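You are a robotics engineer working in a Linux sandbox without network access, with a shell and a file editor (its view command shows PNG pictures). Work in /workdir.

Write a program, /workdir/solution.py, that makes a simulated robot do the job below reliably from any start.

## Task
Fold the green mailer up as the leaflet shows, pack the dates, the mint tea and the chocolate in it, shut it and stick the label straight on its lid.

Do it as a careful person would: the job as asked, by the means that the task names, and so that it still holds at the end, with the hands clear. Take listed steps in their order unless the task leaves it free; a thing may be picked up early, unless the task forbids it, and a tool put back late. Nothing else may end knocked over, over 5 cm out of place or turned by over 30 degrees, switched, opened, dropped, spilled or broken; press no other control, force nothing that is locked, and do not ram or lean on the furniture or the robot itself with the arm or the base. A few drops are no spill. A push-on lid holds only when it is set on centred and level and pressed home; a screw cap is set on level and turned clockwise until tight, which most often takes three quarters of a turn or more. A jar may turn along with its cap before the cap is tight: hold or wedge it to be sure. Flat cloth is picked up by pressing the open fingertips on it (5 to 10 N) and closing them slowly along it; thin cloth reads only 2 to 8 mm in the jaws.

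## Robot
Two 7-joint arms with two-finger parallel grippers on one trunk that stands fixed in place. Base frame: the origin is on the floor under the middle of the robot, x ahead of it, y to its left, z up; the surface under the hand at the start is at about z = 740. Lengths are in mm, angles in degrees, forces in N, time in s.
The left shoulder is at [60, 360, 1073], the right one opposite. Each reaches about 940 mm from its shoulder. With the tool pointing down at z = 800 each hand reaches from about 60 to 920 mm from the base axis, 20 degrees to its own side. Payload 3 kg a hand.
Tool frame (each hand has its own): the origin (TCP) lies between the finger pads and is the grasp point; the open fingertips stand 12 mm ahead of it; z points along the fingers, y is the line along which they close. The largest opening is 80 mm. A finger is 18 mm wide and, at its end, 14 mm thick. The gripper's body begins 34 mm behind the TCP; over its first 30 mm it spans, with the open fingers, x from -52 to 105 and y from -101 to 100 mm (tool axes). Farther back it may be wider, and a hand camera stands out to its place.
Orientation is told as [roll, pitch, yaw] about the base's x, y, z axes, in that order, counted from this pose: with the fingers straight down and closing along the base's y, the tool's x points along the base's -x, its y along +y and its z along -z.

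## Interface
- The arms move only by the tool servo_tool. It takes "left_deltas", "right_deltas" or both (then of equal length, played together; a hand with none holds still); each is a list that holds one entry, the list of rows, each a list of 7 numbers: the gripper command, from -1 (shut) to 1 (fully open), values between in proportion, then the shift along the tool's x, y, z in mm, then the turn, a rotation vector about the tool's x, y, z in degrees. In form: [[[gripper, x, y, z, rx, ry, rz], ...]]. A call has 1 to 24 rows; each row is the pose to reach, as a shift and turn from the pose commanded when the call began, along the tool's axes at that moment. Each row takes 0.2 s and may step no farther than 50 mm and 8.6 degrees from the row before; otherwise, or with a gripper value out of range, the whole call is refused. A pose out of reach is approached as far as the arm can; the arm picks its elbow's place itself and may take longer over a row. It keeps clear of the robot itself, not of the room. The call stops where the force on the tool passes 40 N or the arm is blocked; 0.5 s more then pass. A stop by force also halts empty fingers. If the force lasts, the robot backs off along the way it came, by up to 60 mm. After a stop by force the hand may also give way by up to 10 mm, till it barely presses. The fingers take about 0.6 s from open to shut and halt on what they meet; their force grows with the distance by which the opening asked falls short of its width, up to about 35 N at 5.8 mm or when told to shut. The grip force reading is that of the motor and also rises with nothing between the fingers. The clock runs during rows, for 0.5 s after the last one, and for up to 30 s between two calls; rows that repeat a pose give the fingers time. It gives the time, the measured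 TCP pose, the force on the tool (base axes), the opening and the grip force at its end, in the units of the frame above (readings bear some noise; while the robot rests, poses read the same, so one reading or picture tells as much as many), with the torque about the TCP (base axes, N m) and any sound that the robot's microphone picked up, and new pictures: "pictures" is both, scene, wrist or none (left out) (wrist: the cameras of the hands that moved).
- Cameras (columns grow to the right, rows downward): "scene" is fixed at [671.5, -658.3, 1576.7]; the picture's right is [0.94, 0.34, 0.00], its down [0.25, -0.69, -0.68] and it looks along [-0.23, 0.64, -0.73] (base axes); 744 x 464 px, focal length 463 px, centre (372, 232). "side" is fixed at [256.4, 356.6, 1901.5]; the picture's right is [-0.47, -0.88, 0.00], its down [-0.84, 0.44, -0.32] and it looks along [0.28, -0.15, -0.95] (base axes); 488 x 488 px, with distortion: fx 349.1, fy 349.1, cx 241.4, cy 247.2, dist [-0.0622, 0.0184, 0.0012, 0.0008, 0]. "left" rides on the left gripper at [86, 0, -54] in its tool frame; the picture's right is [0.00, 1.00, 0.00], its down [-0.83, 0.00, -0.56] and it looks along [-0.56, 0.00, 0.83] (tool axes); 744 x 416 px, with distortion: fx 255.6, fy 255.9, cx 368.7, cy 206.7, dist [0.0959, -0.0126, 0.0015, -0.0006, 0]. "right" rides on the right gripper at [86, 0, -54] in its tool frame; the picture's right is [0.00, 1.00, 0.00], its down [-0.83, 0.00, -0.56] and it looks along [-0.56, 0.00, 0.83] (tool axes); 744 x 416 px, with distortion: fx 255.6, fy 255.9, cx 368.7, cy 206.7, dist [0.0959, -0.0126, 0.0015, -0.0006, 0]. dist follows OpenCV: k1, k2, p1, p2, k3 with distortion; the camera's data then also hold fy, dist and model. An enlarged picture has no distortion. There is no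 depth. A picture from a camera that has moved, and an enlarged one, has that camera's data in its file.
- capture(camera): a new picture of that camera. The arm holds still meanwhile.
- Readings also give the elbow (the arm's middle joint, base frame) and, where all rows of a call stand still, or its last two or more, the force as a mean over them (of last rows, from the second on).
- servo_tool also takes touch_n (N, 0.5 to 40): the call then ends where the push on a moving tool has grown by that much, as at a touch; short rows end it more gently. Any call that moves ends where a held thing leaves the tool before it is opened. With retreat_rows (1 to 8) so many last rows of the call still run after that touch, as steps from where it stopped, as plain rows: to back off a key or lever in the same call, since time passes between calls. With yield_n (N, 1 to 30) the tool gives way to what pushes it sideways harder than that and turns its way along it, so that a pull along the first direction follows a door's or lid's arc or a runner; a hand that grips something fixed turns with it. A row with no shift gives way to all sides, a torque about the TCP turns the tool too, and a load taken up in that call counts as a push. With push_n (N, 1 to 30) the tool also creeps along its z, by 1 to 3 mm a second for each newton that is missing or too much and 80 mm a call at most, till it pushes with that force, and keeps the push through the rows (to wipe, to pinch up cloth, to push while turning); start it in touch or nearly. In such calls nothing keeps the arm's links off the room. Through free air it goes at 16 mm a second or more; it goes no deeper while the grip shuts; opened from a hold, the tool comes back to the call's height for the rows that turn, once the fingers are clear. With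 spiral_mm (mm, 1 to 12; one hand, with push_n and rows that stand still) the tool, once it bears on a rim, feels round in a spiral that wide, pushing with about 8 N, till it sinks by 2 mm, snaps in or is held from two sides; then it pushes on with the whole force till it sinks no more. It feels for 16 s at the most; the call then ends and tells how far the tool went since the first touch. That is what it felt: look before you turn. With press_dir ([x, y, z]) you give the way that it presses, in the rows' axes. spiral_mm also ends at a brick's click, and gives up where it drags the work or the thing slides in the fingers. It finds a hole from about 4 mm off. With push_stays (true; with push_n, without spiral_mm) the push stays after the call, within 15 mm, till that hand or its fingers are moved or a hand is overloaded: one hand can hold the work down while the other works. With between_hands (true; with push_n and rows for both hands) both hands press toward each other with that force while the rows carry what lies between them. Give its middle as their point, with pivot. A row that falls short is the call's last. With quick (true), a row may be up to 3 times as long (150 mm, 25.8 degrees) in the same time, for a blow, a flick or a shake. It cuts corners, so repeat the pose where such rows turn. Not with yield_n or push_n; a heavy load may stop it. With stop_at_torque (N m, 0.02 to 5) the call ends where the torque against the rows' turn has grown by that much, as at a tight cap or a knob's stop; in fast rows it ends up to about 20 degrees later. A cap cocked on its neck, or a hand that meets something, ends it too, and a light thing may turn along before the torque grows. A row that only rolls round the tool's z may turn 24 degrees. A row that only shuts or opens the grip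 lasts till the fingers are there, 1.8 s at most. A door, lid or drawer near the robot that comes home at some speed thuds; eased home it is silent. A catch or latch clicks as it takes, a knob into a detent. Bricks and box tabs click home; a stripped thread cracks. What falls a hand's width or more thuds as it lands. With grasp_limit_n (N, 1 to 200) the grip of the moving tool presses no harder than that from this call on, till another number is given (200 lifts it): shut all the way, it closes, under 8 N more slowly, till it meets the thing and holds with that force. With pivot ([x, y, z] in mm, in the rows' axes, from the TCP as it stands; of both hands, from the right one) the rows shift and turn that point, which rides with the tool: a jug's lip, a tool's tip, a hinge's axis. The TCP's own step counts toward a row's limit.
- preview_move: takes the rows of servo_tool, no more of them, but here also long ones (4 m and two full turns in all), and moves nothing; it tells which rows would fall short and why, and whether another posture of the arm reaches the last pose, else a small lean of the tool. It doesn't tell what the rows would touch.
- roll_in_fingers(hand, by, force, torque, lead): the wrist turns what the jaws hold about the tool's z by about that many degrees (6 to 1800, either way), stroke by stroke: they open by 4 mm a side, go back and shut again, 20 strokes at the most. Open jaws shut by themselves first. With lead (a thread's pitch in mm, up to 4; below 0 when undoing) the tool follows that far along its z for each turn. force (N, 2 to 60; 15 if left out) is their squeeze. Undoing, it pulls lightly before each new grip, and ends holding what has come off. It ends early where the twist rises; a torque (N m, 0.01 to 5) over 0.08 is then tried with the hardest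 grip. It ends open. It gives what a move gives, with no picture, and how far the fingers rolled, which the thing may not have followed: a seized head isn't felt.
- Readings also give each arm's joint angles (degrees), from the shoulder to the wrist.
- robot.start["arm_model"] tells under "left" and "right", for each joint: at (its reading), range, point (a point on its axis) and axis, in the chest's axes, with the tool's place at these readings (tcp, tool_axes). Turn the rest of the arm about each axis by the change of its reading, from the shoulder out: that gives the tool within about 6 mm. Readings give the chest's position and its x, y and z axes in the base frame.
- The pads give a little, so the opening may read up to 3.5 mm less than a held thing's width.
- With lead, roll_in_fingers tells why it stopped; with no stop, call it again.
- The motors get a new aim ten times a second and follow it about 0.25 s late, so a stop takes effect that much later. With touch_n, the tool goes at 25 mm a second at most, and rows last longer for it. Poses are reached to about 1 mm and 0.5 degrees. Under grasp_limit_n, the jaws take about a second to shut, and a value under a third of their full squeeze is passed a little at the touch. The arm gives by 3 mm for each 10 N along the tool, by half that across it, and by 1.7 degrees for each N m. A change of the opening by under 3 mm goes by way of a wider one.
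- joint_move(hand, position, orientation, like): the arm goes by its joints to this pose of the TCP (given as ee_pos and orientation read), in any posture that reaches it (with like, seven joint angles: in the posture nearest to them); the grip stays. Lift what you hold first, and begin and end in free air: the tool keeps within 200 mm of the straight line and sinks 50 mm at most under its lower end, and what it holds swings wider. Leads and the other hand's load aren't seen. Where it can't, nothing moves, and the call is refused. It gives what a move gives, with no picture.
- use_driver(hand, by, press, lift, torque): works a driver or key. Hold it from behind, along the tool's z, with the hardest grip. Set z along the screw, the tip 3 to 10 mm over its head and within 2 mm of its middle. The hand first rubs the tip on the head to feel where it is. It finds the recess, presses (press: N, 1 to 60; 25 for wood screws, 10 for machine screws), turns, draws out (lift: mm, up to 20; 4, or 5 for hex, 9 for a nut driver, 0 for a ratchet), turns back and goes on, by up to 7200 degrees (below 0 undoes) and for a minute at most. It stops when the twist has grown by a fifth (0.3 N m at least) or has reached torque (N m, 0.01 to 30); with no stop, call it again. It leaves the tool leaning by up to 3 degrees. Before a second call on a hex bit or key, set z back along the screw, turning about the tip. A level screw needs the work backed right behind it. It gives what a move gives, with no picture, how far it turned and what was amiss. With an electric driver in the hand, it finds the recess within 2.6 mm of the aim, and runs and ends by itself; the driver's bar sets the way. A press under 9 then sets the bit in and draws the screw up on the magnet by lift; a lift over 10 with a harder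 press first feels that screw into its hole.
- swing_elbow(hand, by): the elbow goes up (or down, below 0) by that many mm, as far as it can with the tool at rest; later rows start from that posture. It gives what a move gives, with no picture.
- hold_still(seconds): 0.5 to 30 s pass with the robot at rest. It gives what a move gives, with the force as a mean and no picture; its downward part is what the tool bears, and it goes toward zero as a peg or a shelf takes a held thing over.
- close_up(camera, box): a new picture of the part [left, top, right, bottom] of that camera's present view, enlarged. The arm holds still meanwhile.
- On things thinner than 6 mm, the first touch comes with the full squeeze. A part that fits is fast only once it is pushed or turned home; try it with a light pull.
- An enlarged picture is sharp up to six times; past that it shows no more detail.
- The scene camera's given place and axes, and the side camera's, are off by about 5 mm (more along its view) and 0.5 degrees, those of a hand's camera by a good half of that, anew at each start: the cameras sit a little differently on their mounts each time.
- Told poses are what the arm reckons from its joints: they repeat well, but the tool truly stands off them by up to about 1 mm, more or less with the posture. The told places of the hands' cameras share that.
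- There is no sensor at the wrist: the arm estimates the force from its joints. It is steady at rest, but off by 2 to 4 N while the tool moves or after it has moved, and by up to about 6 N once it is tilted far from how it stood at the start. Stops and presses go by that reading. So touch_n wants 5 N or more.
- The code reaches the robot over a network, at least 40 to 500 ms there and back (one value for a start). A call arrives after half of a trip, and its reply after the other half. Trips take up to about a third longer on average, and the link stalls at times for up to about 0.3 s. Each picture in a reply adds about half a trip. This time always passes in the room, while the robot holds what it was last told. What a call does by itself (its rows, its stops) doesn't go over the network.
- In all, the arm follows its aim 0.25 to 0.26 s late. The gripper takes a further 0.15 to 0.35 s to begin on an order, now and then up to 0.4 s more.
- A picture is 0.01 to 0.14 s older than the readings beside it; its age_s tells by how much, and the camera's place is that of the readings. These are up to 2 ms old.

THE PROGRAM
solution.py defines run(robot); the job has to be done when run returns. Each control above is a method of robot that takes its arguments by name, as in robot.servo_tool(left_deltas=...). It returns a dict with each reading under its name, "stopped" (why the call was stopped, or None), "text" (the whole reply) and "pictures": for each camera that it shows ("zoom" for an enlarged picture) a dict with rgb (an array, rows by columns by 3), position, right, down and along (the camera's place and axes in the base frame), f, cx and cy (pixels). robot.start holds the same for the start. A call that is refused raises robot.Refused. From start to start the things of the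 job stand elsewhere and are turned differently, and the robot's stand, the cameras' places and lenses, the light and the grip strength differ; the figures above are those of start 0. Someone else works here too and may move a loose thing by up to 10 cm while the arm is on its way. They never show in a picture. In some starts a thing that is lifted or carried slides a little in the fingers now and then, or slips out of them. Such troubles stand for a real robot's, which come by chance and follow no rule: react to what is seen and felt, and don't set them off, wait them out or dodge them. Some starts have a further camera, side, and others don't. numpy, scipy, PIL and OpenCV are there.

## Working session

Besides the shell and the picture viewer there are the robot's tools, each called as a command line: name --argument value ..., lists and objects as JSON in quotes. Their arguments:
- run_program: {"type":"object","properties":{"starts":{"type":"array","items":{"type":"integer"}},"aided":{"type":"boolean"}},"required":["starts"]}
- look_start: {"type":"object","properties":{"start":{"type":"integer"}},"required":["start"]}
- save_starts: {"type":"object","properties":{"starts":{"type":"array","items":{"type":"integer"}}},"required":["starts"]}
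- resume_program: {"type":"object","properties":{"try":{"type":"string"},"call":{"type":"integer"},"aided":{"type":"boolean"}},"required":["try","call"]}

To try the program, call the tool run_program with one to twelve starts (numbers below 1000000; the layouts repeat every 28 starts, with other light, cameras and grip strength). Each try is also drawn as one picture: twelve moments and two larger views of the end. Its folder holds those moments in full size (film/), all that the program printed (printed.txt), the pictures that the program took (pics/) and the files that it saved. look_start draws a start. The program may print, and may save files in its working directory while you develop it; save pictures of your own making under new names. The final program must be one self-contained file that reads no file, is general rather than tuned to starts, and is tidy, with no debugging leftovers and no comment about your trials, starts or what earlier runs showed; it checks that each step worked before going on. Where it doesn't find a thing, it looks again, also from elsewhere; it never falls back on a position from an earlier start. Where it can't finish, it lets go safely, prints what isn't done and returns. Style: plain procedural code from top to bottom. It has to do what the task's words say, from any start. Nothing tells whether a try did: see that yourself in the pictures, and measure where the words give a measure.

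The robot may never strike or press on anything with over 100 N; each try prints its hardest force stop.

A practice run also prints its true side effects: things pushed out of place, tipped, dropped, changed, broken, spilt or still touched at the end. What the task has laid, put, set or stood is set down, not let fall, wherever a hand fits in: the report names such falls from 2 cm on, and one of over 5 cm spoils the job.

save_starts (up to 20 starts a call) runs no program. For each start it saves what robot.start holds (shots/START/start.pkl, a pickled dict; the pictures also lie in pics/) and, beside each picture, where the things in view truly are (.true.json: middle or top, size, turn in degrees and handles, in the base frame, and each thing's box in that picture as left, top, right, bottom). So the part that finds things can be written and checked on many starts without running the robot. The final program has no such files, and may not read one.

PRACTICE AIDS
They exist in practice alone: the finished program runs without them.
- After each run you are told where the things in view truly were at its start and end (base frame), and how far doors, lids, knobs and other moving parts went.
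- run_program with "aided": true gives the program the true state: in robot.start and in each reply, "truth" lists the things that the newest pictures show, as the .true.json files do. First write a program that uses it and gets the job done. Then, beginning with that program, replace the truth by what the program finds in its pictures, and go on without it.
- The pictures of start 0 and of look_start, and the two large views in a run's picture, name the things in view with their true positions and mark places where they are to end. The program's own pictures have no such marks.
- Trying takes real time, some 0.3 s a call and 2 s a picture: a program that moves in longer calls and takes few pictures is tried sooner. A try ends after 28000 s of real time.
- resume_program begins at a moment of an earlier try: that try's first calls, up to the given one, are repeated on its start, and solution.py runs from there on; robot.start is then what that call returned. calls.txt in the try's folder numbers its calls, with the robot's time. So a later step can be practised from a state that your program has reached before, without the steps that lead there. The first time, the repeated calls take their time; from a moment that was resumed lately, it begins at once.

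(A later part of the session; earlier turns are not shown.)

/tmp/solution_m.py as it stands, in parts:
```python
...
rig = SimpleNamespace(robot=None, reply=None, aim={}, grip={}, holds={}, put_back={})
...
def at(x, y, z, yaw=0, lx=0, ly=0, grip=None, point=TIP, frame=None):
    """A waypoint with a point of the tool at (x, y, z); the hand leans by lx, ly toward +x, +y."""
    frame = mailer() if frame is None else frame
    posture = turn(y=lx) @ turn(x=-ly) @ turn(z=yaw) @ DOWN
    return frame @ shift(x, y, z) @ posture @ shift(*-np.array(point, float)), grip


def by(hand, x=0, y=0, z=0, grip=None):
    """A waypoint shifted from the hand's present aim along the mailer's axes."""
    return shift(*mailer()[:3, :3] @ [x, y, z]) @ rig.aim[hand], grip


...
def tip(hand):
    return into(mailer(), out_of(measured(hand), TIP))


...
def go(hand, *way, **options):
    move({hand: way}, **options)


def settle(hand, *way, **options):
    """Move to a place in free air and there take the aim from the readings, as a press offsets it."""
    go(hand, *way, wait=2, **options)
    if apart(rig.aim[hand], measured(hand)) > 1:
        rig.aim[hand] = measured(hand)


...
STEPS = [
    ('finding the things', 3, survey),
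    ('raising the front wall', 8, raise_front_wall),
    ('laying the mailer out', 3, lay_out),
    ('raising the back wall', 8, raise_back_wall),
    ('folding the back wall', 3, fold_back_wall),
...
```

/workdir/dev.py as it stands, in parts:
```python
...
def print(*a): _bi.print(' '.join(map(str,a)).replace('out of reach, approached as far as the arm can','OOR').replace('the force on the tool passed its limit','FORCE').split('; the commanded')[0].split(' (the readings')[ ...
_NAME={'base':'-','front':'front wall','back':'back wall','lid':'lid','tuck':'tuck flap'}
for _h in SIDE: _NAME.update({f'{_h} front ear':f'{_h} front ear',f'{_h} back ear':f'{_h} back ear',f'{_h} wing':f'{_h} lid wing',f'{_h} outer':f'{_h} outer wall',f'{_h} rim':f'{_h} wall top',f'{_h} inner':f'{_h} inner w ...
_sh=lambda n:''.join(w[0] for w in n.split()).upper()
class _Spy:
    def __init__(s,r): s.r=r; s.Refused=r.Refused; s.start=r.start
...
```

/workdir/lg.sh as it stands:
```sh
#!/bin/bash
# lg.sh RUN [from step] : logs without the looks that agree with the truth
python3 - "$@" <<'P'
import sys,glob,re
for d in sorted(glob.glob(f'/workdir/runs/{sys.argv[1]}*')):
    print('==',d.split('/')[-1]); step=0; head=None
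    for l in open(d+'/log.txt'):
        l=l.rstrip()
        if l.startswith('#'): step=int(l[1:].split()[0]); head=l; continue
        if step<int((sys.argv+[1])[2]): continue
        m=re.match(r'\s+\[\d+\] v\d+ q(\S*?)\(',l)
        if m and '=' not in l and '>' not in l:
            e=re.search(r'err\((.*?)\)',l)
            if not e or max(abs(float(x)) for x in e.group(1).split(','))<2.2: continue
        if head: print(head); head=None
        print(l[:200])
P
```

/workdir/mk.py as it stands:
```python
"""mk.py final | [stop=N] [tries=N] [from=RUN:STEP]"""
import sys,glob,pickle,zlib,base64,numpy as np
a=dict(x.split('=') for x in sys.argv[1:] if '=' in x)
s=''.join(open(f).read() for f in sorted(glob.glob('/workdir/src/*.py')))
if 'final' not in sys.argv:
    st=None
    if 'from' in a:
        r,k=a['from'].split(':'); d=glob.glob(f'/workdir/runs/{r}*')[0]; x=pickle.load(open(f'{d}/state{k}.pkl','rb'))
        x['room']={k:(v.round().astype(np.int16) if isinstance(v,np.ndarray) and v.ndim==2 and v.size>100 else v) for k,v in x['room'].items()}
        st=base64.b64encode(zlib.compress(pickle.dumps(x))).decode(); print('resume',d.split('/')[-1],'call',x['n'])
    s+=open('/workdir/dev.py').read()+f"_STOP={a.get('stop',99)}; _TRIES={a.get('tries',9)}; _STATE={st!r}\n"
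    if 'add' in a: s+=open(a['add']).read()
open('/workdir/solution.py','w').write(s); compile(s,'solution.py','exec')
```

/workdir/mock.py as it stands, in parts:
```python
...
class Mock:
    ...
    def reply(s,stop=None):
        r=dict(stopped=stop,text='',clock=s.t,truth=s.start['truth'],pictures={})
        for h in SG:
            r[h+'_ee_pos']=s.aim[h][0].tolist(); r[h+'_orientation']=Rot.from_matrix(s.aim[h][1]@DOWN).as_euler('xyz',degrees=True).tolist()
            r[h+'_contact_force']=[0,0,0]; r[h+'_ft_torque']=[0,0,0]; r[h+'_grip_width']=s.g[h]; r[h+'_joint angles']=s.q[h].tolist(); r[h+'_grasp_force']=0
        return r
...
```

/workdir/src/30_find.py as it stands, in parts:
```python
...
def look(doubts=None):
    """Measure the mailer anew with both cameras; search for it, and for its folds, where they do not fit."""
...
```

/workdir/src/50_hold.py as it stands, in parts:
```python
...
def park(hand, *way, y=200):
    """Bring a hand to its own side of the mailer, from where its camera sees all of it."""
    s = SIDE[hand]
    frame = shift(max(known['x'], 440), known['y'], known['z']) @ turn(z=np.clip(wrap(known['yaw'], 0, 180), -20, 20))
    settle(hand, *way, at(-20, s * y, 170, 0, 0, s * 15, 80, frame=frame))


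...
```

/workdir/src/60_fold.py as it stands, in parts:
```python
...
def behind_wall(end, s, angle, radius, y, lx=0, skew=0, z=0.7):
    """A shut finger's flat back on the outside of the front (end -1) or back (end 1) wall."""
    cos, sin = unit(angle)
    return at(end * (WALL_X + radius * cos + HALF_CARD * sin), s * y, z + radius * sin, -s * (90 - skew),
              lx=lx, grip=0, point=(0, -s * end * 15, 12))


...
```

```bash
cd /workdir && cat src/20_vision.py src/30_find.py
```

```text
# ---------------------------------------------------------------- the mailer as a hinged sheet

def rectangle(x0, x1, y0, y1):
    return [(x0, y0), (x1, y0), (x1, y1), (x0, y1)]


def mailer_panels():
    """For each panel: the one it hangs on, a point of its crease, the crease's axis, its outline."""
    panels = {
        'base': (None, (51.3, 0), (0, 1), rectangle(-51.3, 51.3, -103, 103)),
        'front': ('base', (-51.3, 0), (0, 1), rectangle(-124.3, -51.3, -100, 100)),
        'back': ('base', (51.3, 0), (0, -1), rectangle(51.3, 124.3, -100, 100)),
        'lid': ('back', (124.3, 0), (0, -1), rectangle(124.3, 223.6, -92, 92)),
        'tuck': ('lid', (223.6, 0), (0, -1), [(223.6, -87), (268, -87), (283.5, -80.5), (290, -65),
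                                              (290, 65), (283.5, 80.5), (268, 87), (223.6, 87)])}
    ear = np.array([(54.5, 100), (122, 100), (120.5, 123), (106, 146.5), (54.5, 146.5)])
    wing = [(126.5, 92), (128, 104), (134, 119), (146, 135.5), (168, 155.5), (195, 155.5), (217, 92)]
    inner = [(-48.5, 183), (48.5, 183), (45.5, 253), (-45.5, 253)]
    for hand, s in SIDE.items():
        for name, parent, y, outline in (
                ('front ear', 'front', 100, ear * [-1, 1]), ('back ear', 'back', 100, ear),
                ('wing', 'lid', 92, wing), ('outer', 'base', 103, rectangle(-52.5, 52.5, 103, 176)),
                ('rim', hand + ' outer', 176, rectangle(-48.5, 48.5, 176, 183)),
                ('inner', hand + ' rim', 183, inner)):
            panels[f'{hand} {name}'] = parent, (0, s * y), (s, 0), np.array(outline) * [1, s]
    return panels


def make_sheet(outlines, half, spacing):
    """Convex panels as half planes, and points along their borders with the outward normals."""
    planes, points, normals, owner = {}, [], [], []
    for name, outline in outlines.items():
        corners = np.array(outline, float)
        sides = np.roll(corners, -1, axis=0) - corners
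        outward = unit_rows(sides[:, ::-1] * [1, -1])
        outward *= np.sign(outward[0] @ (corners[0] - corners.mean(axis=0)))
        planes[name] = outward, (outward * corners).sum(axis=1)
        for corner, side, normal in zip(corners, sides, outward):
            count = int(np.linalg.norm(side) / spacing)
            for i in range(count):
                points.append([*corner + side * (i + 1) / (count + 1), half])
                normals.append([*normal, 0])
                owner.append(name)
    points, normals = np.array(points), np.array(normals)
    beyond = (points + 0.5 * normals)[:, :2]
    crease = np.any([(beyond @ n.T - d).max(axis=1) < 0 for n, d in planes.values()], axis=0)
    return SimpleNamespace(planes=planes, points=points, normals=normals, crease=crease, half=half,
                           owner=np.array([list(planes).index(name) for name in owner]))


def panel_poses(values):
    """The base counts as a fold too: a barely raised lid outweighs it and tips it up."""
    poses = {}
    for name, (parent, crease, axis, _) in PANELS.items():
        fold = turn(axis[0] * values[name], axis[1] * values[name])
        fold[:3, 3] = [*crease, HALF_CARD] - fold[:3, :3] @ [*crease, HALF_CARD]
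        poses[name] = (poses[parent] if parent else mailer(values)) @ fold
    return np.array(list(poses.values()))


PANELS = mailer_panels()
FOLDS = {name: (-45 if 'ear' in name else -9, 111) for name in PANELS} | {'base': (0, 30), 'lid': (-81, 96)}
BOX = make_sheet({name: panel[3] for name, panel in PANELS.items()}, HALF_CARD, 6)
BOX.poses, BOX.colour = panel_poses, 'green'
FRINGE = 0.25  # pixels of a border that the colour masks lose
SEAT = {hand: [f'{hand} camera {i}' for i in range(6)] for hand in SIDE}


# ---------------------------------------------------------------- pictures

def picture(hand):
    """A picture from a hand's camera, with its colours sorted and the hands that may hide things."""
    shot = rig.robot.capture(camera=hand)['pictures'][hand]
    return make_view(hand, shot, {h: (measured(h), opening(h)) for h in SIDE})


def make_view(hand, shot, hands):
    pose = shift(*shot['position'])
    pose[:3, :3] = np.transpose([shot['right'], shot['down'], shot['along']])
    rgb = cv2.GaussianBlur(np.asarray(shot['rgb'], np.float32), (0, 0), 0.6) + 6
    red, blue = np.log(rgb[..., 0] / rgb[..., 1]), np.log(rgb[..., 2] / rgb[..., 1])
    light = rgb.min(axis=2) / np.percentile(rgb.max(axis=2), 90)
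    colours = {
        'green': ramp(-red, 0.02, 0.32) * ramp(-blue, 0, 0.08),
        'white': ramp(light, 0.45, 0.65) * ramp(abs(red - blue), 0.4, 0.2),
        'wood': (red > 0.08) & (red - blue > 0.3),
        'dates': ramp(red + blue, 0.1, 0.3) * ramp(red, 0.05, 0.15),
        'mint tea': ramp(-red, 0.1, 0.3) * ramp(blue, -0.18, -0.1) * ramp(blue, 0.18, 0.1),
        'chocolate': ramp(red - blue, 0.8, 1.0)}
    return SimpleNamespace(hand=hand, shot=shot, pose=pose, hands=hands,
                           colours={name: np.float32(mask) for name, mask in colours.items()})


def camera(view, values=known):
    seat = [values[name] for name in SEAT[view.hand]]
    return view.pose @ shift(*seat[:3]) @ turn(*seat[3:])


def project(view, points, values=known):
    """Pixels of points; those outside of the lens's field get a place outside of the picture."""
    shot, local = view.shot, into(camera(view, values), points)
    x, y = np.moveaxis(np.clip(local[..., :2] / np.maximum(local[..., 2:], 1), -1.9, 1.9), -1, 0)
    k1, k2, p1, p2, k3 = shot.get('dist', np.zeros(5))
    r = np.minimum(x * x + y * y, 4)
    radial = 1 + r * (k1 + r * (k2 + r * k3))
    u = x * radial + 2 * p1 * x * y + p2 * (r + 2 * x * x)
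    v = y * radial + 2 * p2 * x * y + p1 * (r + 2 * y * y)
    return np.stack([shot['f'] * u + shot['cx'], shot.get('fy', shot['f']) * v + shot['cy']], axis=-1) - 0.5


def sample(view, colour, pixels):
    return cv2.remap(view.colours[colour], np.float32(pixels), None, cv2.INTER_LINEAR, borderMode=cv2.BORDER_REPLICATE)


def in_picture(view, pixels):
    return np.all((pixels > 4) & (pixels < np.array(view.shot['rgb'].shape[1::-1]) - 5), axis=-1)


def in_sight(view, points):
    """Which points lie within the picture and behind no part of a hand."""
    seen = in_picture(view, project(view, points))
    for hand, (pose, grip) in view.hands.items():
        parts = [((-23, -104, -130), (23, 104, -32)), ((-55, -20, -83), (-25, 20, -42))]
        for s in (1, -1):
            parts += [((-11, s * (grip / 2 - 2), -10), (11, s * (grip / 2 + 18), 15)),
                      ((-13, s * (grip / 2 + 4), -36), (13, s * (grip / 2 + 28), -10))]
        if hand != view.hand:
            parts += [((25, -17, -100), (108, 17, -47)), ((-55, -100, -290), (55, 100, -100))]
        eye = into(pose, camera(view)[:3, 3])
        rays = into(pose, points) - eye + 1e-9
        for low, high in parts:
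            a, b = (low - eye) / rays, (high - eye) / rays
            seen &= np.minimum(a, b).max(axis=-1).clip(0) > np.maximum(a, b).min(axis=-1).clip(None, 1)
    return seen


# ---------------------------------------------------------------- fitting a sheet to pictures

def placed(poses, owner, points):
    return np.einsum('nij,nj->ni', poses[owner, :3, :3], points) + poses[owner, :3, 3]


def crossings(sheet, poses, eye, points):
    """By how far the line of sight to each point misses each panel, and how far ahead of the point."""
    miss, ahead = [], []
    for pose, (normals, offsets) in zip(poses, sheet.planes.values()):
        start = into(pose, eye)
        rays = into(pose, points) - start
        share = (sheet.half - start[2]) / (rays[:, 2] + 1e-9)
        outside = ((start[:2] + share[:, None] * rays[:, :2]) @ normals.T - offsets).max(axis=1)
        miss.append(np.where(share > 0, outside, np.inf))
        ahead.append((1 - share) * np.linalg.norm(rays, axis=1))
    return np.array(miss), np.array(ahead)


def borders(sheet, view, values):
    """The border points at which the picture should change from the sheet's colour to another."""
    poses, eye = sheet.poses(values), camera(view, values)[:3, 3]
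    axes = poses[sheet.owner, :3, :3]
    to_eye = eye - placed(poses, sheet.owner, sheet.points)
    pixel = np.linalg.norm(to_eye, axis=1) / view.shot['f']
    to_eye = np.einsum('nji,nj->ni', axes, unit_rows(to_eye))
    face, edge = to_eye[:, 2], (to_eye * sheet.normals).sum(axis=1)
    points = sheet.points + sheet.half * (
        np.outer(np.sign(face) * np.where(sheet.crease, -edge, 1), [0, 0, 1])
        + (sheet.crease * abs(face))[:, None] * sheet.normals)
    reach = (2.5 * pixel / np.maximum(abs(face), 0.15))[:, None] * sheet.normals
    spots, beside = placed(poses, sheet.owner, points), placed(poses, sheet.owner, points + reach)
    seen = in_sight(view, spots) & (abs(face) > 0.08)
    other = np.arange(len(poses))[:, None] != sheet.owner
    miss, ahead = crossings(sheet, poses, eye, spots)
    seen &= ~np.any(other & ((miss < 4) & (ahead > 5) | (miss < 0) & (ahead > 0)), axis=0)
    clear = ~np.any(other & (crossings(sheet, poses, eye, beside)[0] < 0), axis=0)
    seen &= clear | (~sheet.crease & (2 * sheet.half * edge > 1.8 * pixel))
    along = np.cross([0, 0, 1], sheet.normals[seen])
    pixels = project(view, spots[seen], values)
    tangent = project(view, placed(poses, sheet.owner[seen], points[seen] + along), values) - pixels
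    outward = unit_rows(tangent[:, ::-1] * [1, -1])
    outward *= np.sign(((project(view, beside[seen], values) - pixels) * outward).sum(axis=1))[:, None]
    return SimpleNamespace(owner=sheet.owner[seen], points=points[seen], pixels=pixels, outward=outward)


def match(sheet, view, values, reach):
    """The borders with their offsets, in pixels, to the nearest step of colour within reach."""
    found = borders(sheet, view, values)
    found.offset = found.strength = np.zeros(len(found.owner))
    if len(found.owner):
        steps = np.arange(-reach - 3, reach + 3.1, 0.25)
        lines = sample(view, sheet.colour, found.pixels[:, None] + steps[:, None] * found.outward[:, None])
        drop = ndimage.correlate1d(lines, np.r_[np.ones(10), 0, -np.ones(10)] / 10, axis=1)
        peaks = (drop > 0.35) & (drop == ndimage.maximum_filter1d(drop, 13, axis=1)) & (abs(steps) <= reach)
        merit = peaks * drop * np.exp(-(steps / reach) ** 2)
        found.offset, found.strength = steps[merit.argmax(axis=1)] + FRINGE, 1.0 * peaks.any(axis=1)
    return found


def agreement(sheet, views, values, tolerance=2.0):
    """For each panel, how many border points find their step of colour, and how many should."""
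    hits, counts = np.zeros((2, len(sheet.planes)))
    for view in views:
        found = match(sheet, view, values, tolerance)
        hits += np.bincount(found.owner, found.strength, len(hits))
        counts += np.bincount(found.owner, None, len(hits))
    return hits, counts


def fit(sheet, views, values, spread, reaches=(16, 10, 6, 4, 3)):
    """The values that lay the sheet's borders on the pictures; `spread` tells how far each may be off."""
    names, sigma = list(spread), np.array(list(spread.values()), float)
    first = np.array([values[name] for name in names])
    for reach in reaches:
        found = [match(sheet, view, values, reach) for view in views]
        slopes = []
        for name in names:
            nudged = {**values, name: values[name] + 0.1}
            poses = sheet.poses(nudged)
            slopes.append(np.concatenate([
                ((project(view, placed(poses, f.owner, f.points), nudged) - f.pixels) * f.outward).sum(axis=1)
                for view, f in zip(views, found)]) / 0.1)
        slopes = np.transpose(slopes)
        offset, strength = np.concatenate([[f.offset, f.strength] for f in found], axis=1)
        now, change = np.array([values[name] for name in names]), np.zeros(len(names))
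        for scale in reach * np.array([1, 0.6, 0.4, 0.3, 0.25]):
            weighted = slopes.T * (0.2 * strength / (1 + ((offset - slopes @ change) / scale) ** 2) ** 2)
            change = np.linalg.solve(weighted @ slopes + np.diag(sigma ** -2),
                                     weighted @ offset - (now - first) / sigma ** 2)
        values = {**values, **dict(zip(names, now + change))}
    return values


# ---------------------------------------------------------------- finding things

GOODS = {'dates': (120, 45), 'chocolate': (120, 42), 'mint tea': (110, 46)}
GOODS_HEIGHT = 16
BOARD_HEIGHT = 9
LABEL_SIZE = 70
FEEDER_HEIGHT = 75
LABEL_SHIFT = [f'label {name}' for name in ('x', 'y', 'z', 'roll', 'pitch', 'yaw')]
LABEL_PINCH = 24.4  # the label's frame lies this far from its middle, level with the fingertips


def label_poses(values):
    offset = [values[name] for name in LABEL_SHIFT]
    return np.array([values['label'] @ shift(*offset[:3]) @ turn(*offset[3:])])


LABEL = make_sheet({'label': rectangle(LABEL_PINCH - 35, LABEL_PINCH + 35, -35, 35)}, 0, 3)
LABEL.poses, LABEL.colour = label_poses, 'white'


def grid(xs, ys, z=0.0):
    return np.stack(np.broadcast_arrays(np.reshape(xs, (-1, 1)), np.reshape(ys, (1, -1)), float(z)), axis=-1)


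def search(views, values, span, swing):
    """The mailer's pose at which the pictures are green inside of its outline and not around it."""
    poses = panel_poses(values)
    probes = np.concatenate([placed(poses, BOX.owner, BOX.points + out * BOX.normals)
                             for out in (-25, -10, 10, 25)])[::13]
    signs = [np.where(crossings(BOX, poses, camera(view)[:3, 3], probes)[0].min(axis=0) < 0, 1, -1) for view in views]
    steps = np.arange(-span, span + 1, 15)
    shifts = grid(steps, steps).reshape(-1, 1, 3)
    trials = []
    for yaw in np.arange(-swing, swing + 1, 6):
        points = out_of(mailer(values) @ turn(z=yaw), into(mailer(values), probes)) + shifts
        merit = 0
        for view, sign in zip(views, signs):
            pixels = project(view, points)
            merit += ((sample(view, 'green', pixels) - 0.3) * in_picture(view, pixels)) @ sign
        trials.append((merit.max(), *shifts[merit.argmax(), 0, :2], yaw))
    _, x, y, yaw = max(trials)
    return {**values, 'x': values['x'] + x, 'y': values['y'] + y, 'yaw': wrap(values['yaw'] + yaw)}


def scan(views, values, name, low, high):
    """The angle of one fold that explains the most borders."""
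    trials = []
    for angle in np.arange(low, high + 1, 3.0):
        hits, counts = agreement(BOX, views, {**values, name: angle}, 5)
        trials.append((hits.sum() - 0.3 * counts.sum(), angle))
    return max(trials)[1]


def measure(views, values, doubts):
    """Fit the mailer; `doubts` gives the range of each fold that may have changed."""
    spread = {**dict.fromkeys(FOLDS, 2), 'base': 0.01, 'x': 20, 'y': 20, 'yaw': 8}
    for reaches in ((24, 16, 10, 6), (12, 8, 5, 3)):
        for name, (low, high) in doubts.items():
            values = {**values, name: scan(views, values, name, low, high)}
            spread[name] = 10
        values = fit(BOX, views, values, spread, reaches)
    hits, counts = agreement(BOX, views, values, 3)
    misfits = [name for name, hit, count in zip(PANELS, hits, counts) if hit < 0.6 * count - 2]
    return SimpleNamespace(values=values, hits=hits.sum(), quality=hits.sum() / max(counts.sum(), 60), misfits=misfits)


def look(doubts=None):
    """Measure the mailer anew with both cameras; search for it, and for its folds, where they do not fit."""
    views, doubts = [picture(hand) for hand in SIDE], doubts or {}
    best = measure(views, known, doubts)
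    if best.quality < 0.75:
        other = measure(views, search(views, known, 120, 30), doubts)
        best = other if other.hits > best.hits + 8 else best
    if best.misfits:
        suspects = best.misfits + [PANELS[name][0] for name in best.misfits]
        other = measure(views, best.values, {name: FOLDS[name] for name in FOLDS if name in suspects})
        best = other if other.hits > best.hits + 8 else best
    if best.quality < 0.5:
        raise Setback('the mailer does not look as it should')
    known.update(best.values)


def find_patch(views, colour, size, heights, centre, span):
    """The rectangle of a size that shows a colour best at all heights: its merit and its frame."""
    cell = span / 100
    steps = np.arange(-100, 101) * cell
    votes, chances = 0, 1e-3
    for view in views:
        layers = [grid(centre[0] + steps, centre[1] + steps, known['z'] + height) for height in heights]
        seen = in_sight(view, layers[-1]) / np.linalg.norm(layers[-1] - view.pose[:3, 3], axis=-1) ** 4 * 1e12
        votes += seen * np.min([sample(view, colour, project(view, points)) for points in layers], axis=0)
        chances += seen
    mask = cv2.morphologyEx(votes / chances, cv2.MORPH_CLOSE, disc(5 / cell))
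    near = steps[abs(steps) < size[0] * 0.7 + 12]
    trials = []
    for yaw in range(0, 180, 2):
        outside = (abs(into(turn(z=yaw), grid(near, near))[..., :2]) - np.divide(size, 2)).max(axis=-1)
        inside = np.clip(0.5 - outside / cell, 0, 1)
        around = (outside < 12) - inside
        merit = cv2.filter2D(mask, -1, inside / inside.sum() - around / around.sum(), borderType=cv2.BORDER_REPLICATE)
        trials.append((merit.max(), *steps[list(np.unravel_index(merit.argmax(), merit.shape))], yaw))
    merit, x, y, yaw = max(trials)
    return merit, shift(centre[0] + x, centre[1] + y, known['z'] + heights[0]) @ turn(z=yaw)


def find_good(views, name, centre, span, floors=(0, BOARD_HEIGHT)):
    """The frame under the middle of a good, with x along it, or None."""
    merit, frame = max((find_patch(views, name, GOODS[name], (floor, floor + GOODS_HEIGHT), centre, span)
                        for floor in floors), key=lambda trial: trial[0])
    return frame if merit > 0.45 else None


def find_label(views, centre, span):
    """The frame of the label at the feeder's height, with x away from the robot, or None."""
    merit, frame = find_patch(views, 'white', (LABEL_SIZE, LABEL_SIZE), [FEEDER_HEIGHT], centre, span)
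    if merit < 0.4:
        return None
    return shift(*frame[:3, 3]) @ turn(z=wrap(yaw_of(frame), 0, 90)) @ shift(-LABEL_PINCH, 0, 0)


def fit_label(views, frame, spread):
    """The label's offset from the frame where it should be, and its own frame."""
    values = {**known, 'label': frame, **dict.fromkeys(LABEL_SHIFT, 0.0)}
    values = fit(LABEL, views, values, dict(zip(LABEL_SHIFT, spread)), (24, 16, 10, 6, 4, 3))
    hits, counts = agreement(LABEL, views, values, 3)
    if hits[0] < 0.5 * max(counts[0], 40):
        raise Setback('the label is not where it should be')
    return [values[name] for name in LABEL_SHIFT], label_poses(values)[0]


def disc(radius):
    return cv2.getStructuringElement(cv2.MORPH_ELLIPSE, (2 * round(radius) + 1,) * 2)


def look_down(frame, x, y, z, yaw, lx, ly):
    """Pictures from both hands, held at mirrored poses."""
    move({hand: [at(x, s * y, z, -s * yaw, lx, s * ly, 80, frame=frame)] for hand, s in SIDE.items()}, wait=3)
    return [picture(hand) for hand in SIDE]


def survey(attempt):
    """Find all things, and on the flat mailer measure how the hands' cameras truly sit."""
    known.update(dict.fromkeys([*PANELS, *SEAT['left'], *SEAT['right']], 0.0), x=520.0, y=0.0, z=TABLE_Z, yaw=0.0)
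    high = look_down(mailer(), -60 + 50 * attempt, 330 - 60 * attempt, 340, 0, 20, 0)
    high += look_down(mailer(), 20, 170, 320, 0, 5, 0)
    known.update(fit(BOX, high, search(high, known, 240, 180), {'x': 30, 'y': 30, 'yaw': 10}))
    over = shift(np.clip(known['x'], 470, 560), known['y'] / 2, TABLE_Z)
    near = look_down(over, 0, 130, 230, 90, 0, 0) + look_down(over, -40, 150, 190, 0, -5, 15)
    spread = {'x': 30, 'y': 30, 'z': 0.5, 'yaw': 10}
    for hand in SIDE:
        spread.update(zip(SEAT[hand], (3, 3, 4, 0.4, 0.4, 0.4)))
    known.update(fit(BOX, high + near, known, spread, (16, 10, 6, 4, 3, 2)))
    for view in high + near:
        hits, counts = agreement(BOX, [view], known)
        if hits.sum() < 0.6 * counts.sum():
            raise Setback('the flat mailer was not found')
    room.places = {name: find_good(high, name, (550, 200), 500, [BOARD_HEIGHT]) for name in GOODS}
    room.places['label'] = find_label(high, (550, -300), 400)
    for name, frame in room.places.items():
        if frame is None:
            raise Setback(f'the {name} was not found')
    map_room(high + near)
```

```bash
cd /workdir && ./lg.sh 063_start24; python3 tr.py 063_start2 78 102; cat ed.py
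```

```text
== 063_start24
#1 [12] t=18 raising the front wall
  ![23] ['raise_front_wall:869', 'lift_by_edge:844'] stopped in row 2 (right hand): FORCE at 40 N
Setback in raising the front wall: stopped in row 2 (right hand): FORCE at 40 N
  ![41] ['raise_front_wall:869', 'lift_by_edge:843'] stopped in row 14 (right hand): FORCE at 40 N
Setback in raising the front wall: stopped in row 14 (right hand): FORCE at 40 N
Not done: raising the front wall; laying the maile
END t= 88.5
78 approach:740 L(1,210,49)g72
81 press_on:752 box(470,106,-24,z1,t1) L(2,211,7)g72
82 bear_down:205 box(470,106,-25) L(-1,210,4)g72 F(-9,-5,27)
85 fold_back_wall:903 R(310,19,101)g0
86 fold_back_wall:903 L(-1,210,4)g72 F(-8,-5,27) R(310,21,38)g0
87 fold_back_wall:904 box(469,107,-25) L(1,210,4)g72 F(-8,-3,28) LIW=1 LWT=-1 L=12 TF=6
88 fold_back_wall:904 box(447,114,-33) L(-6,216,5)g72 LIW=0 LWT=0 L=8 TF=2
89 fold_back_wall:904 box(442,116,-34,z2,t1) L(-5,216,4)g72 F(-0,2,6) LOW=1 L=6
90 let_go:727 box(442,116,-34,z1,t1) L(-5,216,4)g72 F(-0,2,5) LOW=0
91 let_go:732 box(442,116,-34) L(-5,216,4)g72 F(-0,2,6) BW=42 FW=38 TF=1
92 park:717 L(-5,216,4)g72 F(-0,1,6)
93 let_go:732 L(-7,226,112)g72
94 park:717 
97 approach:740 L(2,210,48)g72
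100 press_on:752 L(1,211,7)g72
101 bear_down:205 L(1,211,5)g72
102 bear_down:205 L(1,211,7)g72
import glob
def rep(a,b,n=1):
    hit=[f for f in sorted(glob.glob('/workdir/src/*.py'))+['/workdir/dev.py'] if a in open(f).read()]
    assert hit, 'NOT FOUND: '+a[:70]
    assert n!=1 or (len(hit)==1 and open(hit[0]).read().count(a)==1), 'MANY: '+a[:70]
    for f in hit: s=open(f).read(); open(f,'w').write(s.replace(a,b))
def fn(name,text):
    """replace a top-level function of src"""
    import re
    for f in sorted(glob.glob('/workdir/src/*.py')):
        s=open(f).read(); m=re.search(r'^def '+name+r'\(.*?(?=^\n\n\S|\Z)',s,re.S|re.M)
        if m:
            new=text.strip('\n')+'\n' if text.strip() else ''
            open(f,'w').write((s[:m.start()]+new+s[m.end():]+('\n' if m.end()==len(s) else '')).replace('\n\n\n\n\n','\n\n\n').replace('\n\n\n\n','\n\n\n')); return
    raise Exception('no '+name)
```

```bash
cd /workdir && cat runs/063_start2/log.txt | cut -c1-200 | tail -22; python3 - <<'P'
import json
for l in open('runs/063_start2/trace.jsonl'):
    r=json.loads(l)
    if 85<=r['n']<=89 or 100<=r['n']<=102: print(r['n'],r['right_ee_pos'],r['right_orientation'],r['right_joint angles'],r['right_contact_force'],'| L',r['left_joint angles'],r['left_contact_force'],r['stopped'])
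P
python3 tr.py 063_start24 14 44; ls runs/063_start2 runs/063_start2/film
```

```text
  [30] v13 q.98(487) (569,95,31) err(-0.0,-0.7,-0.3) F=39
#2 [30] t=66 laying the mailer out
  [34] v15 q.96(348) (569,95,31) err(0.2,-0.8,-0.3)
  [44] v17 q.99(461) (471,105,-24) err(0.1,-1.0,-0.4) F=39
  [48] v19 q.93(289) (470,105,-24) err(-0.7,-1.3,-0.3)
  [58] v21 q.99(447) (469,106,-24) err(-0.4,-0.7,-0.2) F=39
#3 [58] t=138 raising the back wall
  [61] v23 q.98(223) (468,106,-24) err(-1.3,-1.2,-0.2)
  [65] v25 q.99(126) (467,106,-24) err(-1.5,-1.1,-0.2)
  [73] v27 q.97(149) (468,105,-25) err(-1.6,-0.9,-0.7) B=16/12 L=-6
  [77] v29 q.98(465) (469,106,-25) err(-1.7,0.0,-0.6) tilt12 B=12
#4 [77] t=180 folding the back wall
  [80] v31 q.96(362) (470,107,-25) err(-1.1,0.8,-0.7) tilt12
  [84] v33 q.94(251) (469,105,-25) err(-1.1,-0.5,0.3)
  ![88] ['fold_back_wall:904'] stopped in row 18 (right hand): FORCE at 52 N
Setback in folding the back wall: stopped in row 18 (right hand): FORCE at 52 N
  [96] v35 q.54(206 T LBE LW RBE)>.54(206 T LBE LW RBE)>.99(360) (442,116,-34) err(0.0,-0.2,-0.4)
  [99] v37 q.94(228) (443,117,-34) err(0.6,0.8,-0.4)
  ![101] ['fold_back_wall:899', 'hold_left_flap:887', 'press_on:754', 'bear_down:205'] stopped in row 2 (left hand): FORCE at 40 N
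Setback in folding the back wall: stopped in row 2 (left hand): FORCE at 40 N
Not done: folding the back wall; folding the front
END t= 258.1
85 [759.1, -7.6, 853.3] [0.0, -0.2, 65.1] [33.3, 60.7, -11.8, 56.5, 11.7, 63.7, -42.9] [1.0, 1.2, -1.5] | L [-2.9, 30.1, 8.5, 132.4, 7.8, 20.5, -117.6] [-10.1, -1.0, 26.9] None
86 [759.5, -6.2, 789.9] [0.0, -0.3, 65.2] [32.5, 67.6, -10.7, 53.3, 11.6, 59.8, -42.6] [2.3, 1.4, -1.5] | L [-2.9, 30.1, 8.5, 132.4, 7.8, 20.5, -117.6] [-9.9, -1.2, 27.3] None
87 [612.2, 60.7, 960.2] [0.0, -0.2, 65.1] [47.9, 32.4, -13.0, 89.9, 8.3, 58.5, -32.6] [2.4, 1.5, -2.8] | L [-2.9, 30.1, 8.5, 132.4, 7.5, 20.5, -117.8] [-8.9, 0.4, 27.5] None
88 [473.0, 123.3, 954.0] [20.5, -1.1, 64.3] [49.2, 25.6, -5.2, 100.5, 24.8, 62.6, -33.3] [2.3, 0.4, 0.7] | L [-3.0, 30.0, 8.4, 132.3, 7.3, 20.6, -117.7] [-0.4, 1.9, 4.4] stopped in row 18 (right hand): the force on the tool passed its limit at 52 N (the readings are from after the stop); the commanded pose is now the measured one
89 [505.9, 110.9, 968.0] [7.9, 0.2, 65.1] [52.7, 25.0, -9.0, 99.2, 12.9, 59.7, -27.6] [1.2, 2.0, -1.4] | L [-2.9, 30.0, 8.5, 132.4, 7.3, 20.6, -117.6] [0.7, 1.8, 5.6] None
100 [381.2, -78.4, 923.1] [14.8, -0.2, -20.0] [51.1, -8.8, -9.6, 158.6, 18.0, 17.7, 44.8] [0.9, 2.9, -3.1] | L [-3.8, 30.2, 9.8, 130.9, 5.6, 23.4, -124.5] [-0.9, 0.9, 2.9] None
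101 [381.3, -78.4, 923.1] [14.9, -0.2, -20.0] [51.1, -8.8, -9.6, 158.6, 18.0, 17.7, 44.8] [1.5, 3.0, -3.1] | L [-3.7, 30.6, 9.7, 130.8, 5.6, 23.1, -124.4] [1.0, 0.1, 4.8] stopped in row 2 (left hand): the force on the tool passed its limit at 40 N (the readings are from after the stop); the commanded pose is now the measured one
102 [381.3, -78.4, 923.1] [14.9, -0.2, -20.0] [51.1, -8.8, -9.6, 158.6, 18.0, 17.7, 44.8] [1.2, 2.8, -3.2] | L [-3.8, 30.3, 9.8, 130.9, 5.6, 23.3, -124.4] [1.9, -0.9, 2.3] None
14 approach:740 R(5,-35,52)g80 FW=0 RFE=0
17 press_on:752 R(6,-34,11)g80 F(1,4,-4)
18 bear_down:205 box(407,-34,-26) R(5,-34,8)g80 F(-3,-4,26)
21 lift_by_edge:842 box(407,-33,-26) L(-146,40,9)g0 R(6,-35,8)g80 F(-2,-3,26)
22 lift_by_edge:843 box(408,-34,-26) L(-137,41,1)g0 F(-17,4,10) R(5,-34,8)g80 F(0,-3,26)
23 lift_by_edge:844 box(411,-35,-27) L(-139,38,2)g0 R(5,-34,9)g80 F(2,3,-4) FW=1
24 lift_by_edge:844 box(413,-37,-27) L(-138,39,4)g0 R(2,-34,9)g80 F(3,3,-3) FW=2
25 let_go:727 box(418,-41,-28) L(-145,37,4)g12 R(-4,-32,9)g80 F(3,3,-4) FW=1
26 let_go:732 L(-141,38,115)g12 R(-4,-32,9)g80
27 park:717 R(-4,-32,9)g80 F(0,3,-4)
28 let_go:732 R(47,-31,101)g80 F(2,3,-7)
29 park:717 
32 park:717 
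33 approach:740 R(5,-36,52)g80
36 press_on:752 R(5,-36,11)g80
37 bear_down:205 R(5,-35,9)g80 F(-3,-5,27)
40 lift_by_edge:842 L(-146,40,9)g0 R(5,-35,9)g80 F(-3,-5,26)
41 lift_by_edge:843 box(422,-42,-29) L(-138,38,1)g0 R(4,-35,9)g80
42 lift_by_edge:843 L(-150,37,6)g0
43 let_go:727 L(-150,37,6)g12 R(4,-35,9)g80 F(-0,1,-5)
44 let_go:732 L(-146,37,117)g12 R(4,-35,9)g80 F(-1,1,-5)
runs/063_start2:
calls.txt
film
film.png
log.txt
pics
printed.txt
solution.py
state0.pkl
state1.pkl
state2.pkl
state3.pkl
state4.pkl
trace.jsonl
views.pkl

runs/063_start2/film:
00_0s.png
01_22s.png
02_34s.png
03_56s.png
04_77s.png
05_96s.png
06_112s.png
07_136s.png
08_165s.png
09_198s.png
10_224s.png
11_258s.png
```

```bash
cd /workdir && sed -n 86,90p runs/063_start2/calls.txt | cut -c1-300
```

```text
86 199.8 s servo_tool
87 206.2 s servo_tool
88 210.3 s servo_tool
89 212.1 s servo_tool
90 213.8 s servo_tool
```

```bash
cd /workdir && python3 - <<'P'
import json
for l in open('runs/063_start24/trace.jsonl'):
    r=json.loads(l)
    if r['n'] in (18,21,22,23,40,41): print(r['n'],r['clock'],r['right_ee_pos'],r['right_joint angles'],r['right_contact_force'],r['right_ft_torque'],'| L',r['left_ee_pos'],r['left_joint angles'],r['left_contact_force'])
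P
cat runs/063_start24/printed.txt | head; python3 -c "
from PIL import Image
im=Image.open('/workdir/runs/063_start24/film.png'); print(im.size)"; ls runs/063_start24/film; sed -n 20,24p runs/063_start24/calls.txt;  sed -n 39,42p runs/063_start24/calls.txt
```

```text
18 31.6 [403.2, -70.5, 757.8] [22.4, 31.6, 8.3, 128.1, 36.0, 49.5, 25.8] [-4.2, -2.1, 26.1] [-0.04, 0.78, 0.28] | L [490.3, 163.6, 921.7] [10.4, 1.8, 11.1, 141.4, 23.3, 38.9, -17.1] [2.3, -1.2, -0.4]
21 37.0 [403.4, -70.4, 757.8] [22.4, 31.6, 8.3, 128.1, 35.9, 49.5, 25.8] [-3.7, -1.9, 25.8] [-0.04, 0.65, 0.25] | L [293.8, 66.8, 760.7] [34.3, 19.5, 11.1, 155.6, -23.0, 7.9, -48.3] [2.2, 0.2, 0.9]
22 40.2 [404.4, -70.5, 757.8] [22.4, 31.7, 8.3, 128.0, 35.9, 49.4, 25.8] [-1.1, -2.9, 25.5] [-0.1, 0.5, 0.21] | L [303.2, 62.6, 753.0] [33.9, 21.8, 10.8, 153.2, -23.5, 8.5, -49.1] [-13.5, 10.6, 9.5]
23 41.1 [406.1, -70.8, 758.5] [22.3, 31.6, 8.3, 128.0, 35.9, 49.4, 25.8] [3.4, 2.0, -4.2] [0.13, 0.45, 0.2] | L [305.1, 62.0, 753.6] [33.7, 21.7, 11.0, 153.1, -23.4, 8.7, -49.1] [0.6, 1.0, 1.2]
40 70.3 [412.7, -77.6, 758.0] [16.6, 32.2, 12.4, 127.9, 33.5, 48.5, 27.8] [-5.1, -2.7, 26.0] [0.09, 0.45, 0.01] | L [308.7, 62.9, 760.5] [30.6, 20.6, 13.2, 153.3, -25.2, 9.6, -50.1] [2.2, 1.3, 2.3]
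41 73.9 [414.7, -77.9, 758.4] [16.6, 32.2, 12.3, 127.8, 33.4, 48.5, 27.9] [0.6, 0.5, -3.6] [0.2, 0.36, 0.06] | L [319.7, 57.9, 753.0] [30.3, 22.9, 13.0, 150.7, -25.4, 10.5, -50.7] [2.7, -1.8, -0.1]
(1280, 1000)
00_0s.png
01_6s.png
02_24s.png
03_29s.png
04_37s.png
05_43s.png
06_55s.png
07_61s.png
08_70s.png
09_76s.png
10_88s.png
11_89s.png
20 31.8 s capture
21 37.0 s servo_tool
22 40.2 s servo_tool
23 41.1 s servo_tool
24 41.9 s servo_tool
39 65.1 s capture
40 70.3 s servo_tool
41 73.9 s servo_tool
42 74.9 s servo_tool
```

```bash
cd /workdir && python3 -c "
from PIL import Image
a=[Image.open('runs/063_start24/film/'+n) for n in ('04_37s.png','09_76s.png')]
print(a[0].size)
w,h=a[0].size; im=Image.new('RGB',(2*w,h)); [im.paste(x,(i*w,0)) for i,x in enumerate(a)]; im.thumbnail((1300,700)); im.save('pics/a.png')"
```

```text
(640, 400)
```

View /workdir/pics/a.png

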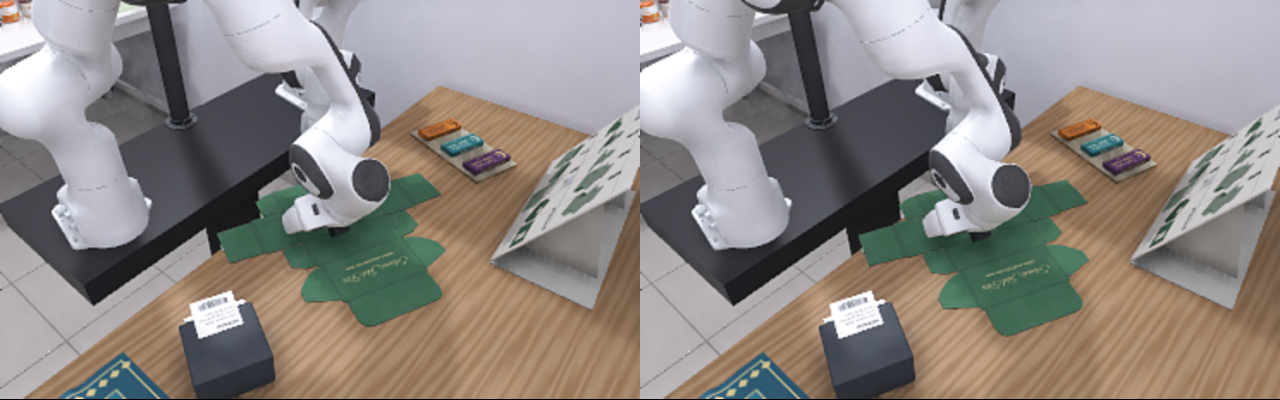

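```bash
cd /workdir && mkdir -p x && cat > x/a1.py <<'P'
def preload(hand, force):
    rest = rig.reply[hand + '_contact_force'][2]
    for _ in range(7):
        missing = force + rest - rig.reply[hand + '_contact_force'][2]
        print('  missing',round(missing,1),tip(hand).round(1))
        if abs(missing) < 2.5: return
        go(hand, by(hand, z=-0.3*missing), step=2, wait=1)
def test(attempt):
    hand='left'; s=1
    def edge(angle, radius, z=0.7): return behind_wall(-1, 1, angle, radius, 40, 2, 0, z)
    P=dict(lx=38,point=(-7.5,0,11),grip=80)
    park('left')
    for mode in 'ABAB':
        settle('right',at(11,-35,60,**P)); look()
        go('right',at(11,-35,28,**P),at(11,-35,7,**P),step=8)
        try:
            (bear_down if mode=='A' else preload)('right',26)
            settle(hand, edge(0, 79, 110), edge(0, 79, 8))
            for k in range(2):
                go(hand, edge(0, 78, -0.8), edge(0, 63, -0.8), step=2)
                f=[]
                for j in range(4):
                    go(hand,by(hand)); f.append(rig.reply['right_contact_force'][2])
                print(mode,k,f,rig.reply['right_contact_force'],rig.reply['left_contact_force'])
                go(hand, edge(3,63),edge(6,63),edge(0,63),edge(0,78),step=8)
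        except Setback as e: print(mode,'SETBACK',e)
        settle('left',by('left',x=-10,z=100)); settle('right',by('right',z=40)); park('left'); look()
STEPS[1]=('test',1,test)
P
python3 mk.py from=063_start24:1 stop=2 add=x/a1.py
```

```text
resume 063_start24 call 12
```

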